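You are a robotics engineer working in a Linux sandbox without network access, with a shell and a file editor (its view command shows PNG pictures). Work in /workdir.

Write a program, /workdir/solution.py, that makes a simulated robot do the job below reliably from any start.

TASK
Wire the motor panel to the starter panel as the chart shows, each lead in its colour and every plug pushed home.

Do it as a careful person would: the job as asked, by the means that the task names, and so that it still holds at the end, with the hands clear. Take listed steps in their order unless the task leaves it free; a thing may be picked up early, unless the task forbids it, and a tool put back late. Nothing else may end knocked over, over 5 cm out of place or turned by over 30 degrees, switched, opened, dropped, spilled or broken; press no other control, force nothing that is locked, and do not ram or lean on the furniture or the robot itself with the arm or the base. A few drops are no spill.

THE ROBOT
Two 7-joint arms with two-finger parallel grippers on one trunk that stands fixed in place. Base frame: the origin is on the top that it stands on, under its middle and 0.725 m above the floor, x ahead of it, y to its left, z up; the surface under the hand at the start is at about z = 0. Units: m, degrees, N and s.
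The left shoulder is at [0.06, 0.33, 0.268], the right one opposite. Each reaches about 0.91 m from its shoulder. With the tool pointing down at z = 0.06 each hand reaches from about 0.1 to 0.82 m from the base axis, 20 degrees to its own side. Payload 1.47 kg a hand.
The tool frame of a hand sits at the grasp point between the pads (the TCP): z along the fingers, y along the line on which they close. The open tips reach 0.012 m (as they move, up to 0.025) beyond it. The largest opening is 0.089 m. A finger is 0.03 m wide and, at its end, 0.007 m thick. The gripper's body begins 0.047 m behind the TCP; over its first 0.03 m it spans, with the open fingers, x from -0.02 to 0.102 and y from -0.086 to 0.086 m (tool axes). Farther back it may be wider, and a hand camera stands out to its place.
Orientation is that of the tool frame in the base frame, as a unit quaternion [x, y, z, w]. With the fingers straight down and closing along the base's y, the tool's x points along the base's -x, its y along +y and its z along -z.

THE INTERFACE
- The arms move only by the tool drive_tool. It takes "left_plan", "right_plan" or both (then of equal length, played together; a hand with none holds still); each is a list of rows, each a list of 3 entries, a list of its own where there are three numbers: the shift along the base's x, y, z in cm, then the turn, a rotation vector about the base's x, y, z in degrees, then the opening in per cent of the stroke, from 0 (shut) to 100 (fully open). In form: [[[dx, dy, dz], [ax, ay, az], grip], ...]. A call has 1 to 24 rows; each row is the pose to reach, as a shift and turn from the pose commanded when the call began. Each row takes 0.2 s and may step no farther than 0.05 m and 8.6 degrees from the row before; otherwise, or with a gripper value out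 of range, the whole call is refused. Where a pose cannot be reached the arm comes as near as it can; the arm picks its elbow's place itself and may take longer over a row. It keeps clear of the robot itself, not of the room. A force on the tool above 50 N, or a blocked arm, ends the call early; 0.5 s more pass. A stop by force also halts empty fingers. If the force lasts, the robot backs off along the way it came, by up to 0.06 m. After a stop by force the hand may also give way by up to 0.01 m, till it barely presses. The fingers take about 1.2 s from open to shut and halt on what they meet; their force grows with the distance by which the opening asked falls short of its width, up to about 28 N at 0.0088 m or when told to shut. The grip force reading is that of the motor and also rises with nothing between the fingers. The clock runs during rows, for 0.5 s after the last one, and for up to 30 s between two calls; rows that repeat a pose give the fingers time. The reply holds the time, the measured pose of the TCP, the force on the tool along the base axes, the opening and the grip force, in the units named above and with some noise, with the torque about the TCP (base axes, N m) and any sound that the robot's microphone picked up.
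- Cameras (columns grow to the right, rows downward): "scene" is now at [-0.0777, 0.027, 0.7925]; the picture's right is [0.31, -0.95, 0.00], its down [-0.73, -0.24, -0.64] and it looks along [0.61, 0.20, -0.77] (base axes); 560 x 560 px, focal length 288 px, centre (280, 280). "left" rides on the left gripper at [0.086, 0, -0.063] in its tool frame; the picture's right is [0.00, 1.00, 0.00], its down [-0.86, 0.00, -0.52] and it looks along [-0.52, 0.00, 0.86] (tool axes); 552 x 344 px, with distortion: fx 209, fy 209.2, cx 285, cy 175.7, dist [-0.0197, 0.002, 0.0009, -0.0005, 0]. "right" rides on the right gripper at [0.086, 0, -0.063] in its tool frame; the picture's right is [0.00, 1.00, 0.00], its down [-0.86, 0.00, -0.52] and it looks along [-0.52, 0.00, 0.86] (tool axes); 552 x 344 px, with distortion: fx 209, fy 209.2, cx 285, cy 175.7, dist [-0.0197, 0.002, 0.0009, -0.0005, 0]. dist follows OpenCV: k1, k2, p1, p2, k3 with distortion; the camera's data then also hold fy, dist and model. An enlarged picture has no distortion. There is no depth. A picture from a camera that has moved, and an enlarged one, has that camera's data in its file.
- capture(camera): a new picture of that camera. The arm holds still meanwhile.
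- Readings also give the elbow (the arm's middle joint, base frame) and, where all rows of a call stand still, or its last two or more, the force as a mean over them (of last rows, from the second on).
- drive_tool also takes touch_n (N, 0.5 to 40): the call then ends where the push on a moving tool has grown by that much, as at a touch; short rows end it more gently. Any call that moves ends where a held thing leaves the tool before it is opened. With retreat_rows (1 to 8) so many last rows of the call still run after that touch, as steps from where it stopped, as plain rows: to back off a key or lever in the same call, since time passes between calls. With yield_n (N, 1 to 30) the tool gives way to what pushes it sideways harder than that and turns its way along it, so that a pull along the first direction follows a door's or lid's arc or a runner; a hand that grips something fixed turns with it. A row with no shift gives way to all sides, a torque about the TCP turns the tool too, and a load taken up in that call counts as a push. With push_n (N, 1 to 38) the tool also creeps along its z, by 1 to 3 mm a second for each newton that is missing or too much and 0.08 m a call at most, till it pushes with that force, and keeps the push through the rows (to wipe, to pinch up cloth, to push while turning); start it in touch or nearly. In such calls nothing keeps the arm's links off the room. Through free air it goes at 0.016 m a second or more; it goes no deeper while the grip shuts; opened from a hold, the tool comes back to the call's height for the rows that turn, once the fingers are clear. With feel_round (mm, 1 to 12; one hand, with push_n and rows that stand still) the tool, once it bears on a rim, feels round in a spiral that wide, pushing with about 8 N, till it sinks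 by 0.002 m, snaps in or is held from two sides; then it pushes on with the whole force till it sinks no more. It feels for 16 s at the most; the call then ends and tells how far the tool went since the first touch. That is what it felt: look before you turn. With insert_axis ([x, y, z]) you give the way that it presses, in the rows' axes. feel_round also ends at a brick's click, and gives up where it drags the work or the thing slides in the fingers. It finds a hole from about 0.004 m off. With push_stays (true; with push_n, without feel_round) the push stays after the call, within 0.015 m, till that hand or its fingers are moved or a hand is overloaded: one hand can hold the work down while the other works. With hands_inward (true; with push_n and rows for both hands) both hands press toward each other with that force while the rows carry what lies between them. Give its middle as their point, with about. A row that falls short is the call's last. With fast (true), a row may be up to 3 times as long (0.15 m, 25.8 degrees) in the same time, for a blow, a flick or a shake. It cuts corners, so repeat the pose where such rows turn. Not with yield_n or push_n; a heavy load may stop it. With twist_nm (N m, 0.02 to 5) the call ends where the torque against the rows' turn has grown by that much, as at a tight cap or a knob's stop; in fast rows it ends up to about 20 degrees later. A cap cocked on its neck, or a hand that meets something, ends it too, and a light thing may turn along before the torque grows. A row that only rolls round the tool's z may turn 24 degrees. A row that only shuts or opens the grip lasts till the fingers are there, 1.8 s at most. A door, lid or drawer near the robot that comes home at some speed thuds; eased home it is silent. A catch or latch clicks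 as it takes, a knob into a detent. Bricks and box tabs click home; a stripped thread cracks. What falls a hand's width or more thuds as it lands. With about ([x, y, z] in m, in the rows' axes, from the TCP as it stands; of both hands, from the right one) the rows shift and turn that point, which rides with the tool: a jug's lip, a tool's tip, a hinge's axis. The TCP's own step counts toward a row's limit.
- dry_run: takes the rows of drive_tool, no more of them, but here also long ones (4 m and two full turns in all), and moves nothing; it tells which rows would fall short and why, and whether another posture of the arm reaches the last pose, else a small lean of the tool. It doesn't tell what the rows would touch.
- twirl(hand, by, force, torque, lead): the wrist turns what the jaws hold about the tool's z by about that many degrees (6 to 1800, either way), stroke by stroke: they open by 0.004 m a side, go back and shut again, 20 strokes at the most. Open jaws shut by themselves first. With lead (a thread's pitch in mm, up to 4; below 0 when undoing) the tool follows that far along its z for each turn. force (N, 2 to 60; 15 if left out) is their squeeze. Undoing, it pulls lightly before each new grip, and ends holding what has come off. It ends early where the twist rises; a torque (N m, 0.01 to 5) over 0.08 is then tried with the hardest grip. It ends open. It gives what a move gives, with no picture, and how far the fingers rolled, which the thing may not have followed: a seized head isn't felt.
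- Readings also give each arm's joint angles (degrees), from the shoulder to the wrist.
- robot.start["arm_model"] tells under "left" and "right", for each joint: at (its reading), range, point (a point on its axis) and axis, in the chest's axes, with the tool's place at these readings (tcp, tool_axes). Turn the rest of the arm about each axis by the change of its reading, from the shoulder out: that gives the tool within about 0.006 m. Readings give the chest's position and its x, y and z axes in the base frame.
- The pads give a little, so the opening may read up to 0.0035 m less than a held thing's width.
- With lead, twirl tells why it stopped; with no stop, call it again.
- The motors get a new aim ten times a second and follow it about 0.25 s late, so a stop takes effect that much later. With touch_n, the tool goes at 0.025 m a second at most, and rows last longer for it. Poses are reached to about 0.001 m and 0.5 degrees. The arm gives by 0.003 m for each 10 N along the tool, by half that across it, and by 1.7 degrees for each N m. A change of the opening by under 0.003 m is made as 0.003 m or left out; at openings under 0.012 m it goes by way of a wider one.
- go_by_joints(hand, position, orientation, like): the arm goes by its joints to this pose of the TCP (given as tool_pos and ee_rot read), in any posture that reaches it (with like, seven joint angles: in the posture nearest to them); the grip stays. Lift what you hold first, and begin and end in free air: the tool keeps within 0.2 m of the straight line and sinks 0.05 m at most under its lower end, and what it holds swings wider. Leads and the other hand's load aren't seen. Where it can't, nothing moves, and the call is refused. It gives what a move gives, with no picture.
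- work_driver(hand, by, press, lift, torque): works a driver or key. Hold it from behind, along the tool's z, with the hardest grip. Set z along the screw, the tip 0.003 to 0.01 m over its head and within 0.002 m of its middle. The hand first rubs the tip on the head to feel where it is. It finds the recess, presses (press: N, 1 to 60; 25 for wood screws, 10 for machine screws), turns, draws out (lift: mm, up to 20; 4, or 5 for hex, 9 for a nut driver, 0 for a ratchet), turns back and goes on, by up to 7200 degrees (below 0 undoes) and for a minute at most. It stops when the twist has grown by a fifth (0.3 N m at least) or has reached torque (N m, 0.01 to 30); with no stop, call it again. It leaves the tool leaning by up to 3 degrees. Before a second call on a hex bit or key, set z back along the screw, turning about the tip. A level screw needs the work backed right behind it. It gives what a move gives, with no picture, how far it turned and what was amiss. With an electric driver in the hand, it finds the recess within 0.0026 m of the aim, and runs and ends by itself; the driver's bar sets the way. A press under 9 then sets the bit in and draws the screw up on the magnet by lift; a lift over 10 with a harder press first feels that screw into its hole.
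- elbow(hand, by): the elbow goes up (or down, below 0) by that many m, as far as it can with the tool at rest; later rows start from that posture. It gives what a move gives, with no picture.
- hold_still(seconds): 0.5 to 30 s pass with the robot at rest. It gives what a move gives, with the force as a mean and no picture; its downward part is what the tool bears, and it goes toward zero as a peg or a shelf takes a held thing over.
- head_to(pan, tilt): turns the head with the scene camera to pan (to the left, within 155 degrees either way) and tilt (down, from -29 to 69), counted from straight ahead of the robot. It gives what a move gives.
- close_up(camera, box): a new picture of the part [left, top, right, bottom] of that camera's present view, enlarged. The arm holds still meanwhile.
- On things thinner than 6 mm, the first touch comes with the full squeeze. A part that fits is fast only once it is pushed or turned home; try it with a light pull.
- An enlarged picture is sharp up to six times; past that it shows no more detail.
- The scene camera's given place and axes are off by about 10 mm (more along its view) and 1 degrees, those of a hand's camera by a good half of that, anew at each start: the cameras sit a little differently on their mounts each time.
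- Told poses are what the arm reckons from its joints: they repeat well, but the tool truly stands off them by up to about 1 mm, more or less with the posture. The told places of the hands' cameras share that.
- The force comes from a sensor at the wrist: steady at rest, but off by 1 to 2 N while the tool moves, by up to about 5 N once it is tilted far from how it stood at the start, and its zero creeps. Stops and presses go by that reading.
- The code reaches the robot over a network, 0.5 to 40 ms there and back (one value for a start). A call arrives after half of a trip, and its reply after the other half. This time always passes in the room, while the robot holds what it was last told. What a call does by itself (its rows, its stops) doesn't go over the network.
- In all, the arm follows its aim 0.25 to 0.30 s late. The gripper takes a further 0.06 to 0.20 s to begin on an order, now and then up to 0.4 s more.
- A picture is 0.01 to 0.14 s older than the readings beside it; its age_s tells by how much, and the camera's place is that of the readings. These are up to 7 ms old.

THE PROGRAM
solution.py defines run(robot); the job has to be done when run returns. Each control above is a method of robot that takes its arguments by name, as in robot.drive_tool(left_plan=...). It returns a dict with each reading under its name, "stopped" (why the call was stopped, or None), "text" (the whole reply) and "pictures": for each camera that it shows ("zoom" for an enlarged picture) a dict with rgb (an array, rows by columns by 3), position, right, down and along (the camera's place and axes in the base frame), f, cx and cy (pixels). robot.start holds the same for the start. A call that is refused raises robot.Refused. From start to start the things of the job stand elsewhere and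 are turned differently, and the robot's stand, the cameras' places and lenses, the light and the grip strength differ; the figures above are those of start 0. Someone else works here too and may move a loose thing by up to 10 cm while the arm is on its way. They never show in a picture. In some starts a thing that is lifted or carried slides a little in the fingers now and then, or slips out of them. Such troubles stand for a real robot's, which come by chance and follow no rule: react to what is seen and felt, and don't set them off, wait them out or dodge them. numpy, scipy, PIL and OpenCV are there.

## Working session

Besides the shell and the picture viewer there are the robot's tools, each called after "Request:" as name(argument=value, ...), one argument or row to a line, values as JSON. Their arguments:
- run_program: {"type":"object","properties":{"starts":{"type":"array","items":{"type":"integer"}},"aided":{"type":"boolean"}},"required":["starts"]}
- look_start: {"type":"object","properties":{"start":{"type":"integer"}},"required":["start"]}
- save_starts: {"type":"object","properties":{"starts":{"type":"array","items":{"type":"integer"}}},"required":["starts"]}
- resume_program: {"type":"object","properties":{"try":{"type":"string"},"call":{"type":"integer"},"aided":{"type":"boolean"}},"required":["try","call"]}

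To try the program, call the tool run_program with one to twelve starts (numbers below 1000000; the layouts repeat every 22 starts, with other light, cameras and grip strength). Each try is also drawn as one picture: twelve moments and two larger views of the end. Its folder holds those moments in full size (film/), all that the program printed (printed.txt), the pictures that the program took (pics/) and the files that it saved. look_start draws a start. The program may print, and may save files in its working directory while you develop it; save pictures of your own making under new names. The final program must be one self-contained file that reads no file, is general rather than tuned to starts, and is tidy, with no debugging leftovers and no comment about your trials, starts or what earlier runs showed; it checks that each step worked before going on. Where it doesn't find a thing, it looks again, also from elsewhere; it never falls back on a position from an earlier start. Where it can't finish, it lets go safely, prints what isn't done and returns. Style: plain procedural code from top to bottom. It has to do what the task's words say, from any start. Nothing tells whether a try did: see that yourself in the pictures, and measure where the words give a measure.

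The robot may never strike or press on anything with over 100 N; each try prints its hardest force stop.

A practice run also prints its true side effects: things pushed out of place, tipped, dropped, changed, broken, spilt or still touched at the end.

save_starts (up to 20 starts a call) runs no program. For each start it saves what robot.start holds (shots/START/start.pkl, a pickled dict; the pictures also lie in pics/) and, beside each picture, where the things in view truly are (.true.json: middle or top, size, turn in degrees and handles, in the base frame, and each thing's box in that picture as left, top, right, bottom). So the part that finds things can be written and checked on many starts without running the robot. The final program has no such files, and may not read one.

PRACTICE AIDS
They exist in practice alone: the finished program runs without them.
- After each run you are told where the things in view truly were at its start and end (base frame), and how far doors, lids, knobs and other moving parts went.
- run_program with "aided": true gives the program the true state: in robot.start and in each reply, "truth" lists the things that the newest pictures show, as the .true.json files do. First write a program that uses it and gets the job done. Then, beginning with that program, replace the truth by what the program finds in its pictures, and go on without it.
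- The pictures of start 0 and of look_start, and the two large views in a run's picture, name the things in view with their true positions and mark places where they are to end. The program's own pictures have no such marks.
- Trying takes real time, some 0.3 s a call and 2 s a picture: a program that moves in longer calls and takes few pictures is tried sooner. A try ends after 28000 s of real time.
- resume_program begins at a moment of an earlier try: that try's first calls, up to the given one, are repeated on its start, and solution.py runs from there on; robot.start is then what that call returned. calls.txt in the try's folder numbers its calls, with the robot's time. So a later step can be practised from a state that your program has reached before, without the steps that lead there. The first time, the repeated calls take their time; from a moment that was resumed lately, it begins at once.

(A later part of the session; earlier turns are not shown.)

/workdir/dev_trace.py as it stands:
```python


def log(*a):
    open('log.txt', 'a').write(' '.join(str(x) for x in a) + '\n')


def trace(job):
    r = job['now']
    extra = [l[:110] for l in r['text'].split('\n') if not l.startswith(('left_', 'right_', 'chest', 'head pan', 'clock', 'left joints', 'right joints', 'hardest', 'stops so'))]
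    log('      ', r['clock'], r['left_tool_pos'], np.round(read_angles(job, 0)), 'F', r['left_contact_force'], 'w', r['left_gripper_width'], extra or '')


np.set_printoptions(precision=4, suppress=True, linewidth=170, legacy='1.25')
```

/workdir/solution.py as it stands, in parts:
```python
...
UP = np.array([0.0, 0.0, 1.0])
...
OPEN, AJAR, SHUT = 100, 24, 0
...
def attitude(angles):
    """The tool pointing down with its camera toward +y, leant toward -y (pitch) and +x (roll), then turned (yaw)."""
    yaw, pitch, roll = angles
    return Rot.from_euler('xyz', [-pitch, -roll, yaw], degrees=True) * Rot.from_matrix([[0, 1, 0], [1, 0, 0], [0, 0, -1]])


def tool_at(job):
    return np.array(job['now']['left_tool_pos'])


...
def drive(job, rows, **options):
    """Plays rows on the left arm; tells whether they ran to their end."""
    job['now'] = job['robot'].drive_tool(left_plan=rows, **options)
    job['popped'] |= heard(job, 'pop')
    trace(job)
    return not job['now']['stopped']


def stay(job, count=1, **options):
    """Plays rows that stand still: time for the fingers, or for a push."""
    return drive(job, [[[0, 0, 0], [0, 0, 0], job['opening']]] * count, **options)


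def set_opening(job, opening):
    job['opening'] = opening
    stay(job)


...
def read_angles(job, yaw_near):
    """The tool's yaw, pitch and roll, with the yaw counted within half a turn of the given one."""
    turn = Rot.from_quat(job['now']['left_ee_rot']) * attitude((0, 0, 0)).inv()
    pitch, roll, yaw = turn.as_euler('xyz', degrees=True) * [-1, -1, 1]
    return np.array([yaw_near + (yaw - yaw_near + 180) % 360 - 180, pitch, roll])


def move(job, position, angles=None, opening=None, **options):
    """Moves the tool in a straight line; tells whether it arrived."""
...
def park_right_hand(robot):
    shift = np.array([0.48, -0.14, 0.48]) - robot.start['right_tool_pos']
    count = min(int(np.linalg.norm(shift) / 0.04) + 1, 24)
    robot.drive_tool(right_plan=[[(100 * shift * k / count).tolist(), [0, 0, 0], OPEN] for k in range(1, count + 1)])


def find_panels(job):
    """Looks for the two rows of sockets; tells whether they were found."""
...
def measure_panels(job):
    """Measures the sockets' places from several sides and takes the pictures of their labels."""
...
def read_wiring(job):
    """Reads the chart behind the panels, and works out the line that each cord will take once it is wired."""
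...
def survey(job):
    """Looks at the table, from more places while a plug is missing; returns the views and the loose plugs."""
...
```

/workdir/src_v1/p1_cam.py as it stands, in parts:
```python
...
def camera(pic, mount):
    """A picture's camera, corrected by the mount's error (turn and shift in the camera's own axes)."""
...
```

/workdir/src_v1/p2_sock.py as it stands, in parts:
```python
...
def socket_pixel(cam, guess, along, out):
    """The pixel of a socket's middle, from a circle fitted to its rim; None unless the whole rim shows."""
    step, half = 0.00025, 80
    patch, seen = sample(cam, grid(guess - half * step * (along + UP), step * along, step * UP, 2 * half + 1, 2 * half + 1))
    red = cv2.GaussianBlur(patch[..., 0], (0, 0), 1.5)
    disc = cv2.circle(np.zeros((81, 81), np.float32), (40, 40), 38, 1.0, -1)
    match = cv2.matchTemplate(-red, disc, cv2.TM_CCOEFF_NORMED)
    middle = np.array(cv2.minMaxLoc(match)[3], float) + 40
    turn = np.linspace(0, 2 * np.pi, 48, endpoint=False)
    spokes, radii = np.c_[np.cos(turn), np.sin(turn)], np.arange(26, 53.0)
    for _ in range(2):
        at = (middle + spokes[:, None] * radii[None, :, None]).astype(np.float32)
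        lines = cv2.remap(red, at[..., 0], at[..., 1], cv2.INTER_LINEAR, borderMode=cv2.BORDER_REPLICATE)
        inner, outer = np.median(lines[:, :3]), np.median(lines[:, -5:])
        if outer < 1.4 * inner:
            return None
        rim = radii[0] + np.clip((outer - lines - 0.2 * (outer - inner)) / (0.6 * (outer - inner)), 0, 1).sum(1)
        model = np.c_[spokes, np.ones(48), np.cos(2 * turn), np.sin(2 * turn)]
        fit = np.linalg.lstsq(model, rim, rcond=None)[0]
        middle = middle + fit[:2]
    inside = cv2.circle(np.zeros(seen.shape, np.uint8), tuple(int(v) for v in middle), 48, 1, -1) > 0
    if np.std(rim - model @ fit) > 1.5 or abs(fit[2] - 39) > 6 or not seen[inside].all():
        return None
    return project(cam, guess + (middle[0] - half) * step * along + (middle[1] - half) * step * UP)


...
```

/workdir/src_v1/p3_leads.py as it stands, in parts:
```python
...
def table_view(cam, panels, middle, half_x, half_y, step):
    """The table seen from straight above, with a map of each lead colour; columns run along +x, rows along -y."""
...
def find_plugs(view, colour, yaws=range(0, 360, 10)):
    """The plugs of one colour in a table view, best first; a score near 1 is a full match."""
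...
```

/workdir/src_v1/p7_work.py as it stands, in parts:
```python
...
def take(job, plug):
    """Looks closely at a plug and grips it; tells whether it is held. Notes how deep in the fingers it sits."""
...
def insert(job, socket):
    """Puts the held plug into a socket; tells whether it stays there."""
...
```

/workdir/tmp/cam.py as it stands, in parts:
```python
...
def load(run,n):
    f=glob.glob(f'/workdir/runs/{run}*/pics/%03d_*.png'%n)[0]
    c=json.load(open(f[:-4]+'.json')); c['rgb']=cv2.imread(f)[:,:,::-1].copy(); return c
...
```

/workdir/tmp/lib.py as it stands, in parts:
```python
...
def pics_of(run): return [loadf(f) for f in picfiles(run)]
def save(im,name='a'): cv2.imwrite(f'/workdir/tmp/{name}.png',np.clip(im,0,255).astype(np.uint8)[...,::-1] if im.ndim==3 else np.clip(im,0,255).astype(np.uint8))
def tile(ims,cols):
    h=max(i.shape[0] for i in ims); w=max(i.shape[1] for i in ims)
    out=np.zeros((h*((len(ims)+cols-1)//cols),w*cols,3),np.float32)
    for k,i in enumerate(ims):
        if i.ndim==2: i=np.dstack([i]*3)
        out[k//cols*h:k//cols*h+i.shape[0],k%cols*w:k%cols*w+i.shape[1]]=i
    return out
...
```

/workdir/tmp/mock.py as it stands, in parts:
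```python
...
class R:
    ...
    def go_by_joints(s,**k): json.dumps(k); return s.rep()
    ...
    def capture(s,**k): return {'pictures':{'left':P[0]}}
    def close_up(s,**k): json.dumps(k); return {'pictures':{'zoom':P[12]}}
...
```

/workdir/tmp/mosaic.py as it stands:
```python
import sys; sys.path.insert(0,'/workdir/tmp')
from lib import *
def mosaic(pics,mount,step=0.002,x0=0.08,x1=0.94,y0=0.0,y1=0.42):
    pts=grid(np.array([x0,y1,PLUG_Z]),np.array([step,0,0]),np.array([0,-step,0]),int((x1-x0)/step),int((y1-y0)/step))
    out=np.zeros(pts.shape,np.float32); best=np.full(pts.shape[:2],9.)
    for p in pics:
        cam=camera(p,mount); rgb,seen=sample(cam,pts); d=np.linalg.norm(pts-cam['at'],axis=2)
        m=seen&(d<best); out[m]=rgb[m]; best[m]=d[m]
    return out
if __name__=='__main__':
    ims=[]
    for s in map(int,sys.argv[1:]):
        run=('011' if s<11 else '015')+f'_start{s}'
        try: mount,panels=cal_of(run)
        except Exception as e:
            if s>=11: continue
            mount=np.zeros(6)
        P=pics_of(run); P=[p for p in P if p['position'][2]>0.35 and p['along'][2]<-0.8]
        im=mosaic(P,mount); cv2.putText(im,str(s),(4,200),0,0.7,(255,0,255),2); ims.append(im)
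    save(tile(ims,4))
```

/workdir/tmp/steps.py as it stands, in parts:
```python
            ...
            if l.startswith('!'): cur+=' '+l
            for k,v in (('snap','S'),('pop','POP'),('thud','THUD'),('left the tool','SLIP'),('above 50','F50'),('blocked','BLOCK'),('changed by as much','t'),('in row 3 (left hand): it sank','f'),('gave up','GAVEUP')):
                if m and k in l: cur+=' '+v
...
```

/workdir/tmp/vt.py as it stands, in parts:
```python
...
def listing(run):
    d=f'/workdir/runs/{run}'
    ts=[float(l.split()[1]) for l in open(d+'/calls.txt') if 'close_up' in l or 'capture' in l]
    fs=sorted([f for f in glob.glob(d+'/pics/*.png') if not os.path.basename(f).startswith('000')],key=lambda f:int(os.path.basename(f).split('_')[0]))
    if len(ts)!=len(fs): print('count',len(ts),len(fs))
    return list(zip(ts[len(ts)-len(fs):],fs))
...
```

View /workdir/tmp/a.png

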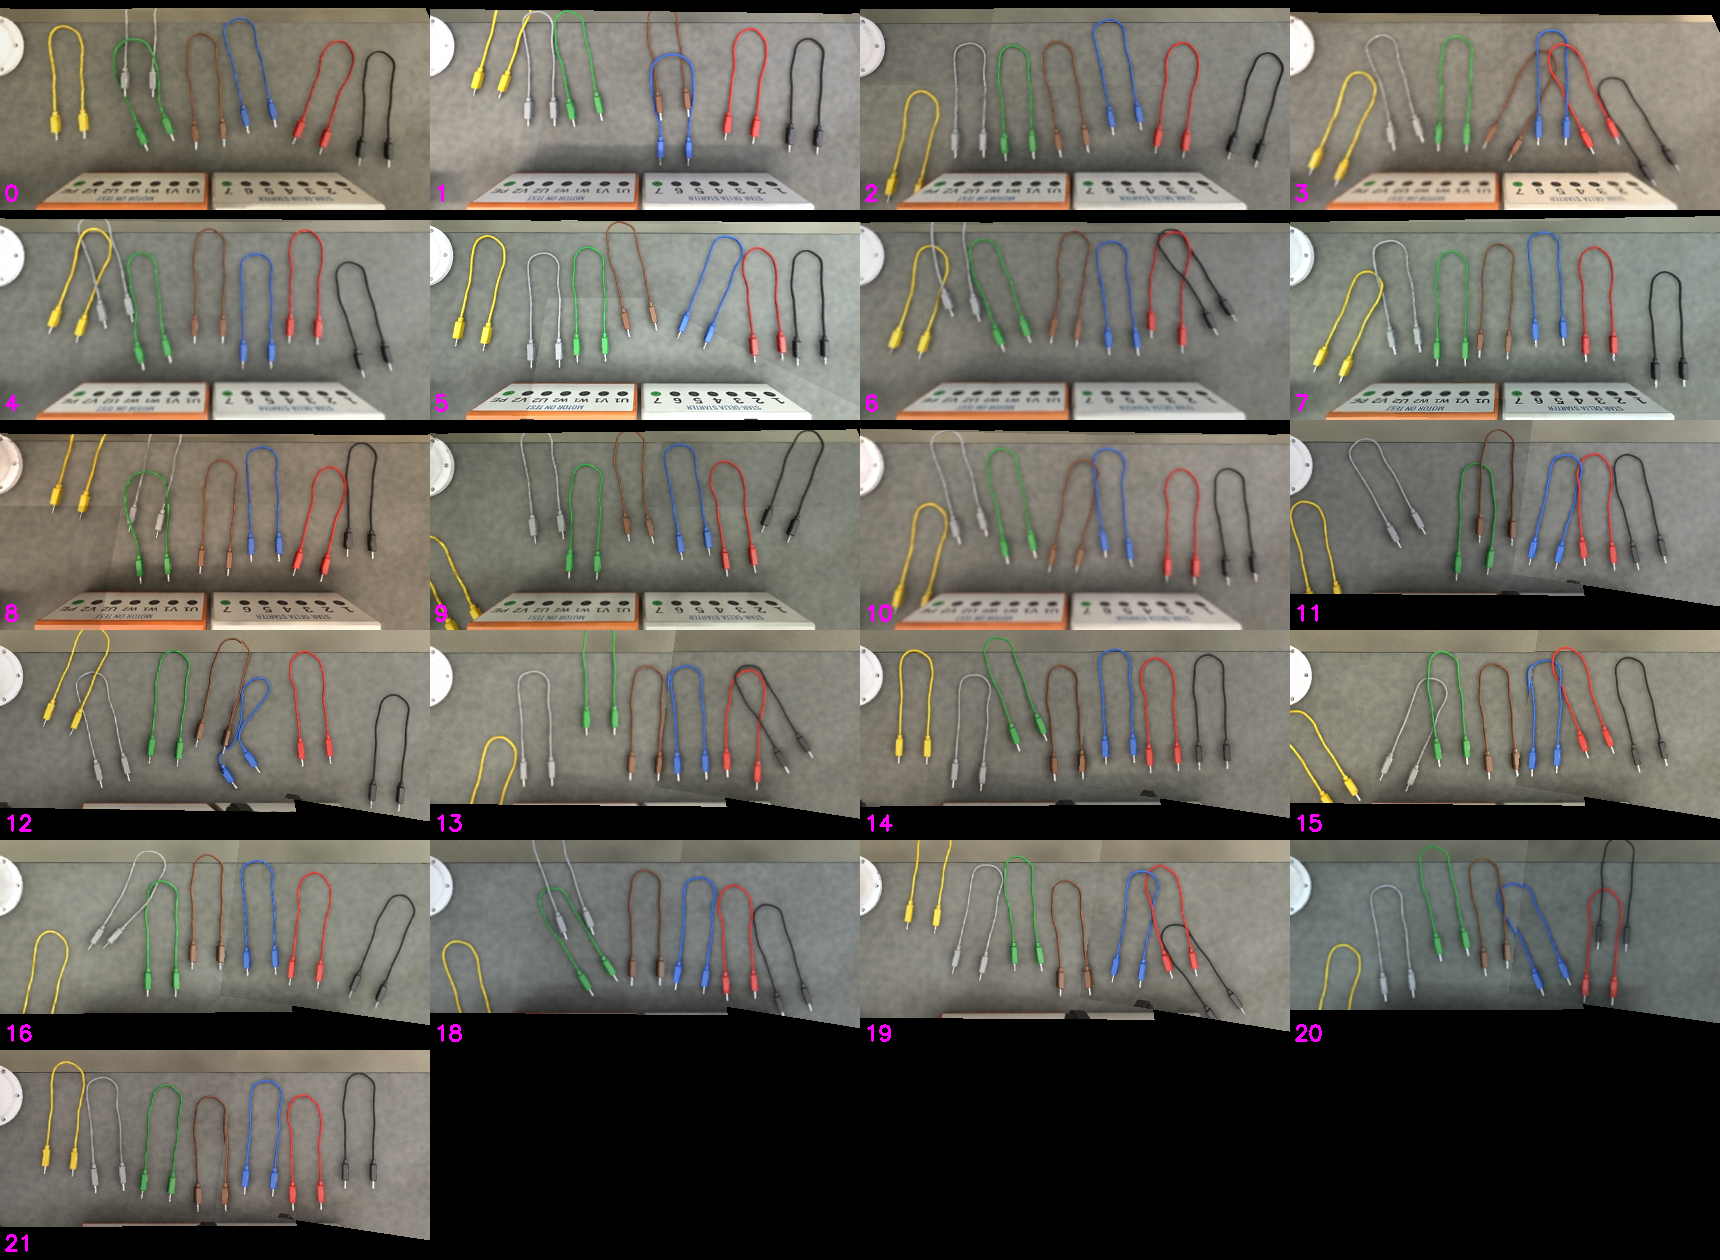

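```bash
cd /workdir; sed -i 's/if outer < 1.4 \* inner:/if outer < 1.4 * inner + 5:/' src/p2_sock.py; sed -i 's/return 0.0105 < job\[.now.\]\[.left_gripper_width.\] < 0.0129/return 0.0105 < job["now"]["left_gripper_width"] < 0.0136/' src/p7_work.py; cat > exp_h1.py <<'E'


def run(robot):
    import pickle
    job = {'robot': robot, 'now': robot.start, 'opening': OPEN, 'mount': np.zeros(6), 'seated': set(), 'misses': [], 'unplugged': [], 'popped': False}
    park_right_hand(robot)
    if not (find_panels(job) and measure_panels(job) and read_wiring(job)):
        print('fail'); return
    views, plugs = survey(job)
    for c in ('grey', 'green', 'brown', 'blue'):
        p = max([p for p in plugs if p['colour'] == c], key=lambda p: p['score'] - p['trouble'])
        if take(job, p):
            move(job, tool_at(job) + 0.1 * UP)
            move(job, np.r_[max(tool_at(job)[0], 0.4), 0.62, 0.13])
            set_opening(job, OPEN)
            move(job, np.r_[tool_at(job)[0], 0.3, 0.2], (0, 0, 0))
    robot.go_by_joints(hand='right', position=[0.36, -0.08, 0.40], orientation=attitude((180 - 15, 22, 0)).as_quat().tolist())
    robot.capture(camera='right')
    pickle.dump({k: v for k, v in job.items() if k not in ('robot', 'now')} | {'plugs': plugs}, open('job.pkl', 'wb'))
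    p = max([p for p in plugs if p['colour'] == 'red'], key=lambda p: p['at'][0])
    take(job, p)
    move(job, tool_at(job) + 0.1 * UP)
    for yaw in (0, 60):
        move(job, np.array([0.44, 0.26, 0.48]), (yaw, 0, 0))
        for k in range(3):
            stay(job, 1); robot.capture(camera='right')
        for pos, a in (([0.44, 0.26, 0.40], yaw), ([0.52, 0.26, 0.32], yaw), ([0.62, 0.24, 0.22], yaw / 2), ([0.632, 0.135, 0.145], 0), ([0.632, 0.12, 0.07], 0)):
            move(job, np.array(pos), (a, 0, 0)); robot.capture(camera='right')
        move(job, np.array([0.632, 0.15, 0.145]))
E
cat src/p*.py dev_trace.py exp_h1.py > solution.py
```

```text
(no output)
```

Request:
run_program(
  starts=[2],
)

```text
start 2: the program ran to its end; ended at 149 s after 114 calls; force stops 0; side effects: sd brown a on the floor; sd brown b on the floor; sd grey a on the floor; sd grey b on the floor; sd blue a on the floor; sd blue b on the floor; picture: runs/016_start2/film.png
truly, at the start (base frame, m): brown test lead middle [0.482, 0.258, 0.003]; brown plug middle [0.529, 0.144, 0.006], turned -170.0 degrees; brown plug middle [0.474, 0.135, 0.006], turned -170.0 degrees; black test lead middle [0.882, 0.235, 0.003]; black plug middle [0.873, 0.112, 0.006], turned 163.0 degrees; black plug middle [0.82, 0.128, 0.006], turned 163.0 degrees; grey test lead middle [0.296, 0.255, 0.003]; grey plug middle [0.325, 0.136, 0.006], turned -180.0 degrees; grey plug middle [0.269, 0.135, 0.006], turned -180.0 degrees; red test lead middle [0.719, 0.256, 0.003]; red plug middle [0.727, 0.133, 0.006], turned 171.0 degrees; red plug middle [0.672, 0.142, 0.006], turned 171.0 degrees; yellow test lead middle [0.191, 0.16, 0.003]; yellow plug middle [0.195, 0.037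, 0.006], turned 169.0 degrees; yellow plug middle [0.14, 0.048, 0.006], turned 169.0 degrees; blue test lead middle [0.586, 0.303, 0.003]
truly, at the end (base frame, m): brown plug middle [0.492, 0.63, -0.71], turned -2.0 degrees; brown plug middle [0.451, 0.581, -0.719], turned -47.0 degrees; black test lead middle [0.882, 0.235, 0.003]; black plug middle [0.873, 0.112, 0.006], turned 163.0 degrees; black plug middle [0.82, 0.128, 0.006], turned 163.0 degrees; red test lead middle [0.56, 0.261, 0.036]; red plug middle [0.631, 0.141, 0.123], turned 180.0 degrees; red plug middle [0.383, 0.255, 0.006], turned 99.0 degrees; yellow test lead middle [0.191, 0.16, 0.003]; yellow plug middle [0.195, 0.037, 0.006], turned 169.0 degrees; yellow plug middle [0.14, 0.048, 0.006], turned 169.0 degrees; green plug middle [0.432, 0.641, -0.715], turned 73.0 degrees
```

```bash
cd /workdir; python tmp/vt.py 016_start2 4 0.72 e16 e14 e13 e12 e11 e10 e9 e8 e6 e5 e4 e3 e2 e1
```

```text
(no output)
```

View /workdir/tmp/a.png

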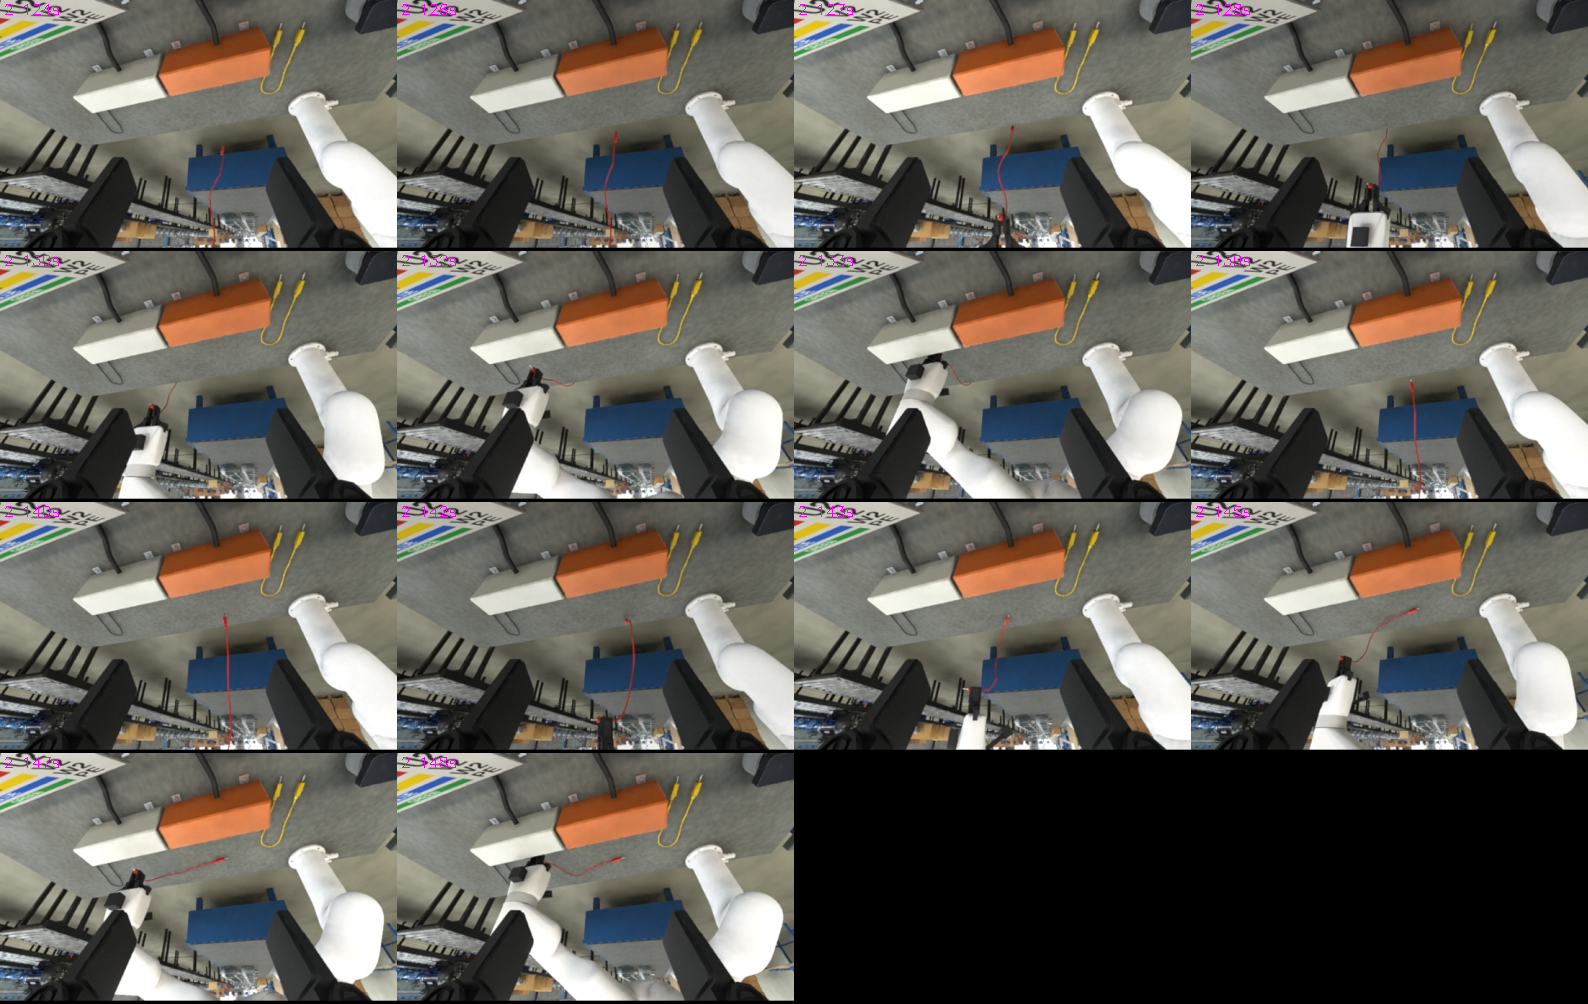

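```bash
cd /workdir; sed -n 70,84p runs/016_start2/calls.txt | tr '\n' ';'; grep -n "w 0.012" runs/016_start2/log.txt | sed -n 13,17p | cut -c1-100; cat > exp_h2.py <<'E'


def glide(job, points, angles, count=24):
    """smooth move through control points (Bezier)"""
    ctrl = np.array([tool_at(job)] + list(points), float)
    back = Rot.from_quat(job['now']['left_ee_rot']).inv()
    a0, rows = read_angles(job, job['angles'][0]), []
    for share in (1 - np.cos(np.pi * np.arange(1, count + 1) / count)) / 2:
        p = ctrl
        while len(p) > 1:
            p = p[:-1] + share * np.diff(p, axis=0)
        rows.append([(100 * (p[0] - ctrl[0])).tolist(), (attitude(a0 + share * (np.array(angles) - a0)) * back).as_rotvec(degrees=True).tolist(), job['opening']])
    drive(job, rows)
    job['angles'] = np.array(angles, float)


def run(robot):
    import pickle
    job = pickle.load(open('/workdir/runs/016_start2/job.pkl', 'rb')) | {'robot': robot, 'now': robot.start, 'opening': SHUT}
    job['angles'] = read_angles(job, 0)
    def see(box=(170, 90, 370, 215)):
        robot.close_up(camera='right', box=list(box))
    for x, yaw, xs in ((0.46, 0, 0.632), (0.48, 45, 0.632), (0.5, 85, 0.632), (0.5, -45, 0.334), (0.48, -90, 0.334)):
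        y = 0.30 - 0.05 * np.cos(np.radians(yaw))
        glide(job, [[x, y, 0.3], [x, y, 0.47]], (yaw, 0, 0), 24)
        see((200, 110, 400, 235)); stay(job, 1); see((200, 110, 400, 235))
        d = np.sign(xs - x)
        glide(job, [[x, y, 0.38], [x + d * 0.2, y, 0.25]], (yaw, 0, 0), 18)
        see()
        glide(job, [[xs, 0.135, 0.2], [xs, 0.12, 0.07]], (0, 0, 0), 18)
        see()
        move(job, np.array([xs, 0.15, 0.145]))
E
cat src/p*.py dev_trace.py exp_h2.py > solution.py
```

```text
70 110.4 s capture;71 110.4 s dry_run;72 113.0 s drive_tool;73 113.0 s close_up;74 115.9 s drive_tool;75 117.0 s drive_tool;76 118.2 s drive_tool;77 119.4 s drive_tool;78 120.6 s drive_tool;79 123.5 s drive_tool;80 124.3 s drive_tool;81 124.3 s capture;82 125.1 s drive_tool;83 125.1 s capture;84 125.8 s drive_tool;72:       119.4 [0.7299, 0.1414, 0.0274] [-9.  0.  0.] F [0.1, 0.5, 0.1] w 0.0124 
73:       120.6 [0.7294, 0.1417, 0.126] [-9. -0. -0.] F [-0.2, 0.7, -0.9] w 0.0124 
74:       123.5 [0.4403, 0.2595, 0.4814] [0. 0. 0.] F [0.1, 0.1, 0.3] w 0.0124 
75:       124.3 [0.4408, 0.2594, 0.4819] [0. 0. 0.] F [0.0, 0.3, -0.4] w 0.0124 
76:       125.1 [0.4408, 0.2593, 0.4818] [0. 0. 0.] F [0.1, 0.3, -0.3] w 0.0124 
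```

Request:
resume_program(
  try="016_start2",
  call=78,
)

```text
start 2: the program ran to its end; ended at 201 s after 45 calls; force stops 0; side effects: sd brown a on the floor; sd brown b on the floor; sd grey a on the floor; sd grey b on the floor; sd blue a on the floor; sd blue b on the floor; picture: runs/017_start2/film.png
truly, at the start (base frame, m): brown test lead middle [0.482, 0.258, 0.003]; brown plug middle [0.529, 0.144, 0.006], turned -170.0 degrees; brown plug middle [0.474, 0.135, 0.006], turned -170.0 degrees; black test lead middle [0.882, 0.235, 0.003]; black plug middle [0.873, 0.112, 0.006], turned 163.0 degrees; black plug middle [0.82, 0.128, 0.006], turned 163.0 degrees; grey test lead middle [0.296, 0.255, 0.003]; grey plug middle [0.325, 0.136, 0.006], turned -180.0 degrees; grey plug middle [0.269, 0.135, 0.006], turned -180.0 degrees; red test lead middle [0.719, 0.256, 0.003]; red plug middle [0.727, 0.133, 0.006], turned 171.0 degrees; red plug middle [0.672, 0.142, 0.006], turned 171.0 degrees; yellow test lead middle [0.191, 0.16, 0.003]; yellow plug middle [0.195, 0.037, 0.006], turned 169.0 degrees; yellow plug middle [0.14, 0.048, 0.006], turned 169.0 degrees; blue test lead middle [0.586, 0.303, 0.003]
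truly, at the end (base frame, m): brown test lead middle [0.536, 0.696, -0.716]; brown plug middle [0.492, 0.63, -0.71], turned -2.0 degrees; brown plug middle [0.451, 0.581, -0.719], turned -47.0 degrees; black test lead middle [0.882, 0.235, 0.003]; black plug middle [0.873, 0.112, 0.006], turned 163.0 degrees; black plug middle [0.82, 0.128, 0.006], turned 163.0 degrees; grey test lead middle [0.369, 0.635, -0.721]; grey plug middle [0.257, 0.612, -0.714], turned -59.0 degrees; grey plug middle [0.262, 0.566, -0.719], turned -67.0 degrees; red test lead middle [0.368, 0.226, 0.032]; red plug middle [0.334, 0.143, 0.124], turned 180.0 degrees; red plug middle [0.5, 0.283, 0.006], turned 106.0 degrees; yellow test lead middle [0.191, 0.16, 0.003]; yellow plug middle [0.195, 0.037, 0.006], turned 169.0 degrees; yellow plug middle [0.14, 0.048, 0.006], turned 169.0 degrees; blue test lead middle [0.632, 0.584, -0.72]
```

```bash
cd /workdir; cat > tmp/t20.py <<'E'
import sys; sys.path.insert(0,'/workdir/tmp')
from mosaic import *
import pickle
job=pickle.load(open('/workdir/runs/016_start2/job.pkl','rb'))
P=pics_of(sys.argv[1])[-20:]; ims=[]
for k,p in enumerate(P):
    if k%4<2: im=cv2.resize(p['rgb'][::-1,::-1],(300,190))
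    else:
        im=mosaic([p],np.zeros(6),0.002,0.2,0.8,0.08,0.46)
        v=table_view(camera(p,np.zeros(6)),job['panels'],(0.5,0.27),0.3,0.15,0.001)
        print(k//4,[(q['at'][:2].round(3),round(np.degrees(q['yaw'])),round(q['score'],2)) for q in find_plugs(v,'red')[:1]])
    ims.append(im)
save(tile(ims,4))
E
python tmp/t20.py 017_start2
```

```text
0 []
0 [(array([0.667, 0.239]), -7, np.float64(0.56))]
1 [(array([0.459, 0.321]), -69, np.float64(0.81))]
1 [(array([0.413, 0.273]), -92, np.float64(0.9))]
2 [(array([0.448, 0.282]), -66, np.float64(0.82))]
2 [(array([0.448, 0.264]), -85, np.float64(0.89))]
3 [(array([0.528, 0.322]), 100, np.float64(0.91))]
3 [(array([0.531, 0.31 ]), 102, np.float64(0.93))]
4 [(array([0.497, 0.284]), 84, np.float64(0.92))]
4 [(array([0.502, 0.277]), 107, np.float64(0.94))]
```

View /workdir/tmp/a.png

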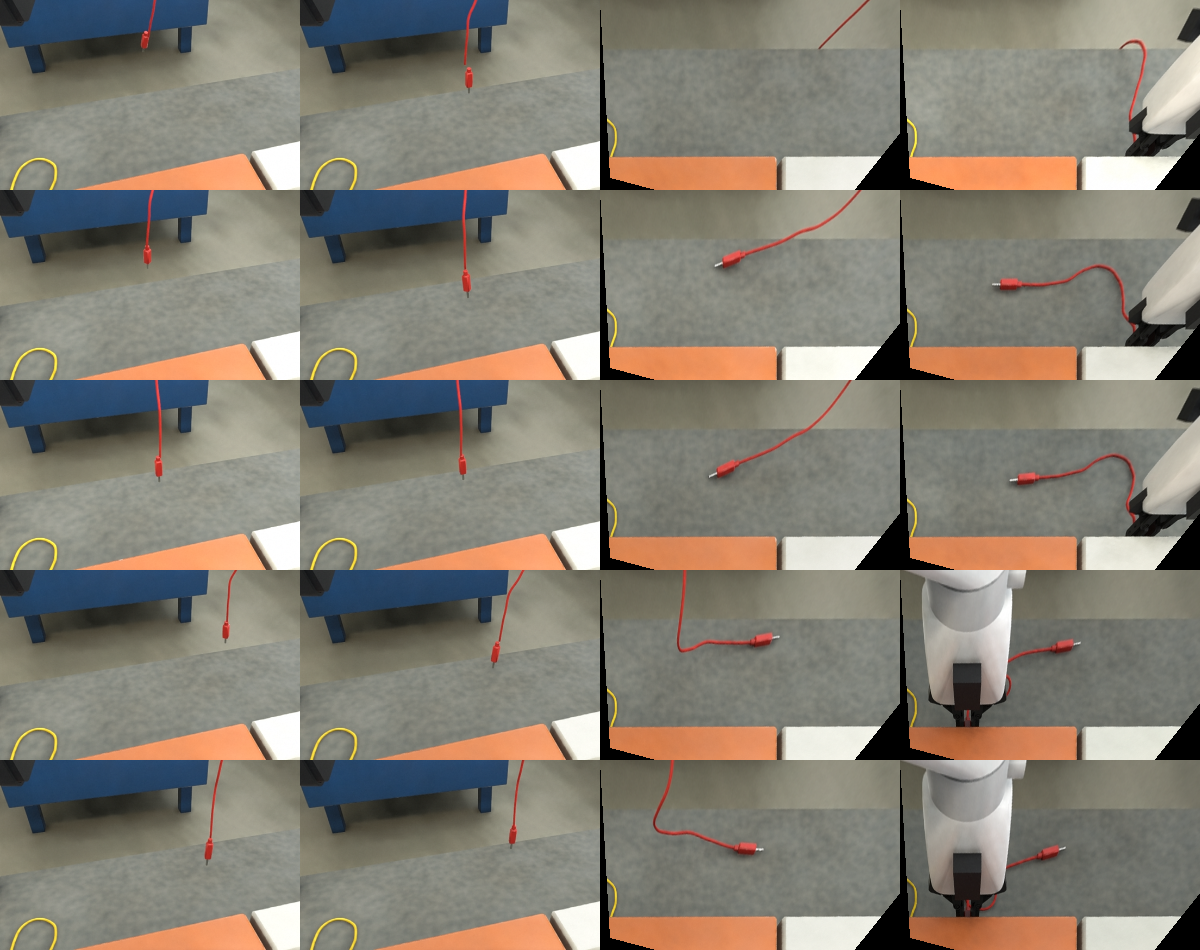

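```bash
cd /workdir; for s in 7 11 14; do echo == $s; grep -n -B3 "passed its limit\|blocked" runs/014_start$s/log.txt | cut -c1-200 | sed 's/stopped in row//; s/(left hand)//; s/  */ /g; s/the force on the tool//' | cut -c1-130 | tail -16; done; python - <<'E'
import re,glob
# insertion stats
for s in (0,7,11,14):
    L=open(f'/workdir/runs/014_start{s}/log.txt').read().split('\n'); out=[]
    for i,l in enumerate(L):
        if 'since the first touch' in l:
            seq=''
            for k in range(i,i+6):
                if L[k].startswith(('survey','STEP')): break
                seq+='S' if 'snap' in L[k] else 'P' if 'pop' in L[k] else '.'
            out.append(re.search(r'touch: \[(.*?)\]',l).group(1).replace('0.00','').replace(' ','')+seq.rstrip('.'))
    print(s,' '.join(out))
E
```

```text
== 7
506- 497.4 [0.6658, 0.1049, 0.0689] [-0. -0. -0.] F [-0.5, -0.1, 1.9] w 0.0124 
507- 500.4 [0.6667, 0.1042, 0.069] [ 0. -1. -1.] F [-13.2, 24.0, 10.7] w 0.0128 
508- 503.4 [0.6666, 0.0942, 0.0661] [ 1. -1. -1.] F [-18.5, 31.4, 10.8] w 0.0128 
509: 504.5 [0.6662, 0.093, 0.066] [-0. -0. 0.] F [1.9, -0.7, -1.5] w 0.0128 [' 4 :  passed its limit at 50 N (the readings are fro
--
512- 513.7 [0.666, 0.0945, 0.066] [ 0. -2. -0.] F [0.7, 1.2, 0.4] w 0.0124 ['the left tool went since the first touch: [-0.0021, -
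513- 514.4 [0.6658, 0.0952, 0.0655] [-0. -0. -0.] F [0.3, -0.3, 0.1] w 0.0124 
514- 517.4 [0.6664, 0.093, 0.0659] [-0. -0. -0.] F [-24.7, 29.6, 15.0] w 0.0128 
515: 518.0 [0.6662, 0.093, 0.0658] [-0. -0. -0.] F [-0.8, 0.7, 0.5] w 0.0128 [' 1 :  passed its limit at 50 N (the readings are fr
516: 519.7 [0.6662, 0.0929, 0.0658] [-0. -0. 0.] F [3.5, -0.7, -2.8] w 0.0124 [' 7 :  passed its limit at 50 N (the readings are f
== 11
912: 1082.2 [0.5257, 0.1313, 0.036] [10. 8. -0.] F [-3.0, 20.6, 4.6] w 0.0 [' 2 :  passed its limit at 58 N (the readings are from
--
942- 1118.6 [0.5294, 0.1123, 0.0273] [ 8. 10. 0.] F [-0.6, 0.2, 2.5] w 0.022 
943- 1119.8 [0.5286, 0.1125, 0.0264] [ 8. 10. 0.] F [-3.4, 0.6, 2.8] w 0.0116 
944- 1120.5 [0.5263, 0.113, 0.0307] [ 9. 9. -0.] F [3.8, 0.3, -19.6] w 0.0112 
945: 1121.4 [0.5258, 0.1313, 0.0374] [ 8. 8. -0.] F [-2.6, 19.9, 5.9] w 0.0 [' 2 :  passed its limit at 67 N (the readings are fro
--
975- 1160.5 [0.5249, 0.1125, 0.0281] [11. 10. -5.] F [-1.1, 0.5, 2.7] w 0.0207 
976- 1161.9 [0.524, 0.1127, 0.0267] [11. 10. -5.] F [-2.1, 2.2, 0.1] w 0.0123 
977- 1162.6 [0.5234, 0.1135, 0.0316] [12. 9. -6.] F [5.8, 1.7, -20.3] w 0.0112 
978: 1163.5 [0.5227, 0.1303, 0.0369] [11. 8. -5.] F [-4.7, 18.9, 5.7] w 0.0 [' 2 :  passed its limit at 53 N (the readings are fro
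--
1008- 1200.6 [0.5307, 0.1107, 0.0271] [10. 10. -0.] F [-2.1, 0.7, 4.4] w 0.0213 
1009- 1201.9 [0.529, 0.1101, 0.0265] [ 9. 10. -0.] F [-5.8, -0.5, 5.5] w 0.012 
1010- 1202.6 [0.5271, 0.1112, 0.0304] [ 9. 9. -0.] F [-2.4, 1.0, -21.2] w 0.0112 
1011: 1203.5 [0.5259, 0.1209, 0.0297] [ 8. 8. -0.] F [1.3, 9.4, -11.7] w 0.0008 [' 3 :  passed its limit at 55 N (the readings are
== 14
705- 995.6 [0.7353, 0.1198, 0.0709] [ 0. -0. -0.] F [-0.3, 0.0, -0.1] w 0.0125 
706- 1004.4 [0.7342, 0.0948, 0.0661] [ 1. -0. 2.] F [-1.6, 0.8, 1.0] w 0.0125 ['the left tool went since the first touch: [-0.0017
707- 1005.2 [0.7347, 0.095, 0.0659] [ 0. -0. 0.] F [1.1, 0.3, -0.6] w 0.0125 
708: 1006.6 [0.7353, 0.0948, 0.0663] [ 0. -0. -0.] F [-3.1, 2.1, 0.6] w 0.0127 [' 5 :  passed its limit at 56 N (the readings are 
709: 1007.7 [0.7353, 0.0949, 0.0663] [-0. -0. -0.] F [-2.9, 1.9, 1.0] w 0.0127 [' 4 :  passed its limit at 54 N (the readings are 
710: 1008.8 [0.7356, 0.0948, 0.0662] [-0. -0. -0.] F [-1.1, 1.5, -2.4] w 0.0127 [' 3 :  passed its limit at 81 N (the readings are
--
1249- 1830.2 [0.3346, 0.1047, 0.0671] [-1. 1. 1.] F [0.2, 3.0, -1.2] w 0.0125 [' 1 :  changed by as much as was asked; the command
1250- 1831.8 [0.335, 0.1039, 0.0675] [-1. 1. 1.] F [-0.1, 0.7, -0.9] w 0.0125 [' 1 :  changed by as much as was asked; the command
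1251- 1832.8 [0.3358, 0.1046, 0.0673] [-1. 2. 1.] F [-1.1, 2.1, -0.2] w 0.0125 [' 1 :  changed by as much as was asked; the comman
1252: 1834.2 [0.4048, 0.1582, 0.0592] [-5. 2. -2.] F [-7.8, -1.4, -0.4] w 0.0125 [' 5 :  passed its limit at 55 N (the readings ar
--
1318- 1952.8 [0.6331, 0.1054, 0.0691] [ 1. -1. -1.] F [-10.1, 23.7, 7.3] w 0.0127 
1319- 1955.8 [0.6333, 0.0979, 0.0672] [ 1. -2. -1.] F [-13.6, 30.4, 8.4] w 0.0127 
1320- 1956.6 [0.633, 0.0976, 0.0668] [ 1. -0. -0.] F [-12.0, 28.7, 7.1] w 0.0127 
1321: 1958.4 [0.6332, 0.0922, 0.0652] [ 0. 2. -0.] F [-3.3, 1.7, 0.2] w 0.0125 ['heard: snap', ' 7 :  passed its limit at 50 N (th
0 0.0,-69,07..S..P 03,-64,09..S 03,-66,07.S 0.0,-64,07.S 02,-63,09..S 02,-79,09..S -01,-0.0121,16 0.0,-64,07.S 01,-98,14..S 05,-61,04.S 01,-6,04.S
7 -1,-0.011,13..S -04,-0.0104,12..S -01,-68,06.S -01,-0.0103,15..S -02,-0.0104,14.S -26,-0.0101,-1 -21,-0.01,-46 -02,-95,13..S 04,-76,23...S -2,-0.0115,-15..S -18,-0.0124,-01...S 01,-0.0108,15.S -04,-96,14..S -02,-0.0103,16..S
11 03,-0.0101,15..S 05,-0.0105,18.S 01,-67,09.S 09,-52,27....S -01,-93,06.S 03,-66,08..S -01,-7,09..S
14 04,-96,09.S 0.0,-0.0185,06S 03,-0.0107,2..S -01,-0.0108,16..S -06,-51,-6 24,-04,56 -04,-0.0106,17..S 04,-0.0109,18..S -01,-0.0103,15...S 0.0,-67,24 -17,-95,-43 -06,-0.01,11..S 04,-63,11.S 04,-7,13..S 06,-0.0104,19 01,-64,08.S 03,-59,16.....S 0.0,-69,11..S 01,-74,16..S
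```

```bash
cd /workdir; python - <<'E'
import sys; sys.path.insert(0,'/workdir/tmp')
from vt import *
ims=[]
for run,ts in (('014_start7',(490,505,507,520)),('014_start14',(995,1009,1012)),('014_start0',(238,651))):
    L=listing(run)
    for a in ts:
        t,f=min(L,key=lambda x:abs(x[0]-a)); im=cv2.resize(cv2.imread(f),(440,275)); cv2.putText(im,'%s %.0f'%(run[9:],t),(3,14),0,0.5,(255,0,255),1); ims.append(im)
cv2.imwrite('tmp/a.png',np.vstack([np.hstack(ims[i:i+3]) for i in range(0,9,3)]))
E
sed -n 492,506p runs/014_start7/log.txt | cut -c1-110 | sed 's/  */ /g'; sed -n 893,913p runs/014_start11/log.txt | cut -c1-120 | sed 's/  */ /g' | grep -v "plan"
```

```text
 472.2 [0.4035, 0.0987, 0.1107] [ 0. -0. -0.] F [0.5, -0.7, 0.3] w 0.0216 
 474.3 [0.4021, 0.099, 0.0702] [0. 0. 0.] F [0.1, -0.2, 0.3] w 0.0216 
 475.7 [0.402, 0.0989, 0.0702] [0. 0. 0.] F [-0.5, -0.3, 0.0] w 0.0124 
 476.5 [0.4018, 0.1291, 0.0705] [-0. -0. -0.] F [-0.3, 0.2, 0.2] w 0.0124 ['heard: pop']
 477.4 [0.4014, 0.1493, 0.1452] [-0. -0. -0.] F [-0.1, -0.2, -0.1] w 0.0124 
 479.9 [0.4014, 0.2292, 0.4596] [-0. 0. -0.] F [-0.2, -0.3, -0.2] w 0.0124 
 480.9 [0.4423, 0.2294, 0.4604] [0. 0. 0.] F [-0.4, -0.1, -0.2] w 0.0124 
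 482.1 [0.4423, 0.2294, 0.4603] [0. 0. 0.] F [-0.2, -0.1, -0.2] w 0.0124 
 483.2 [0.4423, 0.2292, 0.3499] [-0. 0. 0.] F [-0.3, -0.4, -0.5] w 0.0124 
 484.6 [0.5421, 0.2099, 0.2509] [ 0. -0. 0.] F [0.0, -0.1, 0.3] w 0.0124 
 486.9 [0.6668, 0.1326, 0.1451] [ 0. -0. -0.] F [-0.3, -0.1, 0.0] w 0.0124 
 487.9 [0.6667, 0.123, 0.091] [-0. -0. 0.] F [0.2, -0.4, 0.3] w 0.0124 
 489.3 [0.6677, 0.1182, 0.0711] [ 0. 0. -0.] F [0.1, -0.2, 0.1] w 0.0124 
 495.9 [0.6652, 0.1043, 0.0696] [ 1. -2. -0.] F [-0.5, 0.2, 0.5] w 0.0124 ['the left tool went since the
 497.4 [0.6658, 0.1049, 0.0689] [-0. -0. -0.] F [-0.5, -0.1, 1.9] w 0.0124 
 grey [0.343 0.256] yaw 9 s0.86 t0.0 under 
 grey [0.283 0.242] yaw -163 s0.82 t0.7 under 
 red [0.727 0.15 ] yaw 7 s0.95 t0.0 under 
 red [0.667 0.16 ] yaw 7 s0.95 t0.0 under 
 yellow [0.176 0.07 ] yaw 13 s0.86 t1.4 
 yellow [0.122 0.057] yaw 13 s0.84 t0.1 
 blue [0.565 0.158] yaw -11 s0.94 t0.0 under 
 blue [0.618 0.149] yaw -13 s0.94 t0.0 under 
 green [0.534 0.098] yaw 9 s0.72 t13.4
STEP {'plug': ('green', array([0.534, 0.098])), 'park': array([0.4152, 0.2858, 0.0062])}
 1074.3 [0.532, 0.113, 0.1478] [ 9. 10. -1.] F [-0.7, -0.1, 0.0] w 0.0207 
 near [(array([0.531 , 0.0986]), 10, 0.72, 0.0)] (array([0.5316, 0.112 , 0.0272]), (8.500000000000005, 10, 0))
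 1076.0 [0.5263, 0.1254, 0.1036] [10. 10. -0.] F [-0.2, 0.2, 0.2] w 0.0207 
 1077.1 [0.5282, 0.1157, 0.0429] [10. 10. -0.] F [0.2, 0.4, 0.1] w 0.0207 
 1078.7 [0.5287, 0.1121, 0.0271] [10. 10. 0.] F [-0.3, 0.5, 0.2] w 0.0207 ['stopped in row 1 (left hand): the for
 1079.4 [0.5287, 0.1119, 0.027] [10. 10. 0.] F [-0.6, 0.1, 2.4] w 0.0207 
 1080.5 [0.5278, 0.1113, 0.0266] [10. 10. 0.] F [-3.5, 0.5, 4.2] w 0.0116 
 1081.3 [0.5259, 0.1122, 0.0305] [10. 9. -0.] F [4.7, 0.1, -19.4] w 0.0112 
 1082.2 [0.5257, 0.1313, 0.036] [10. 8. -0.] F [-3.0, 20.6, 4.6] w 0.0 ['stopped in row 2 (left hand): the force 
 1083.2 [0.5266, 0.1343, 0.0367] [10. 8. 0.] F [-1.5, 4.0, 2.7] w 0.0 ['stopped in row 1 (left hand): the force 
```

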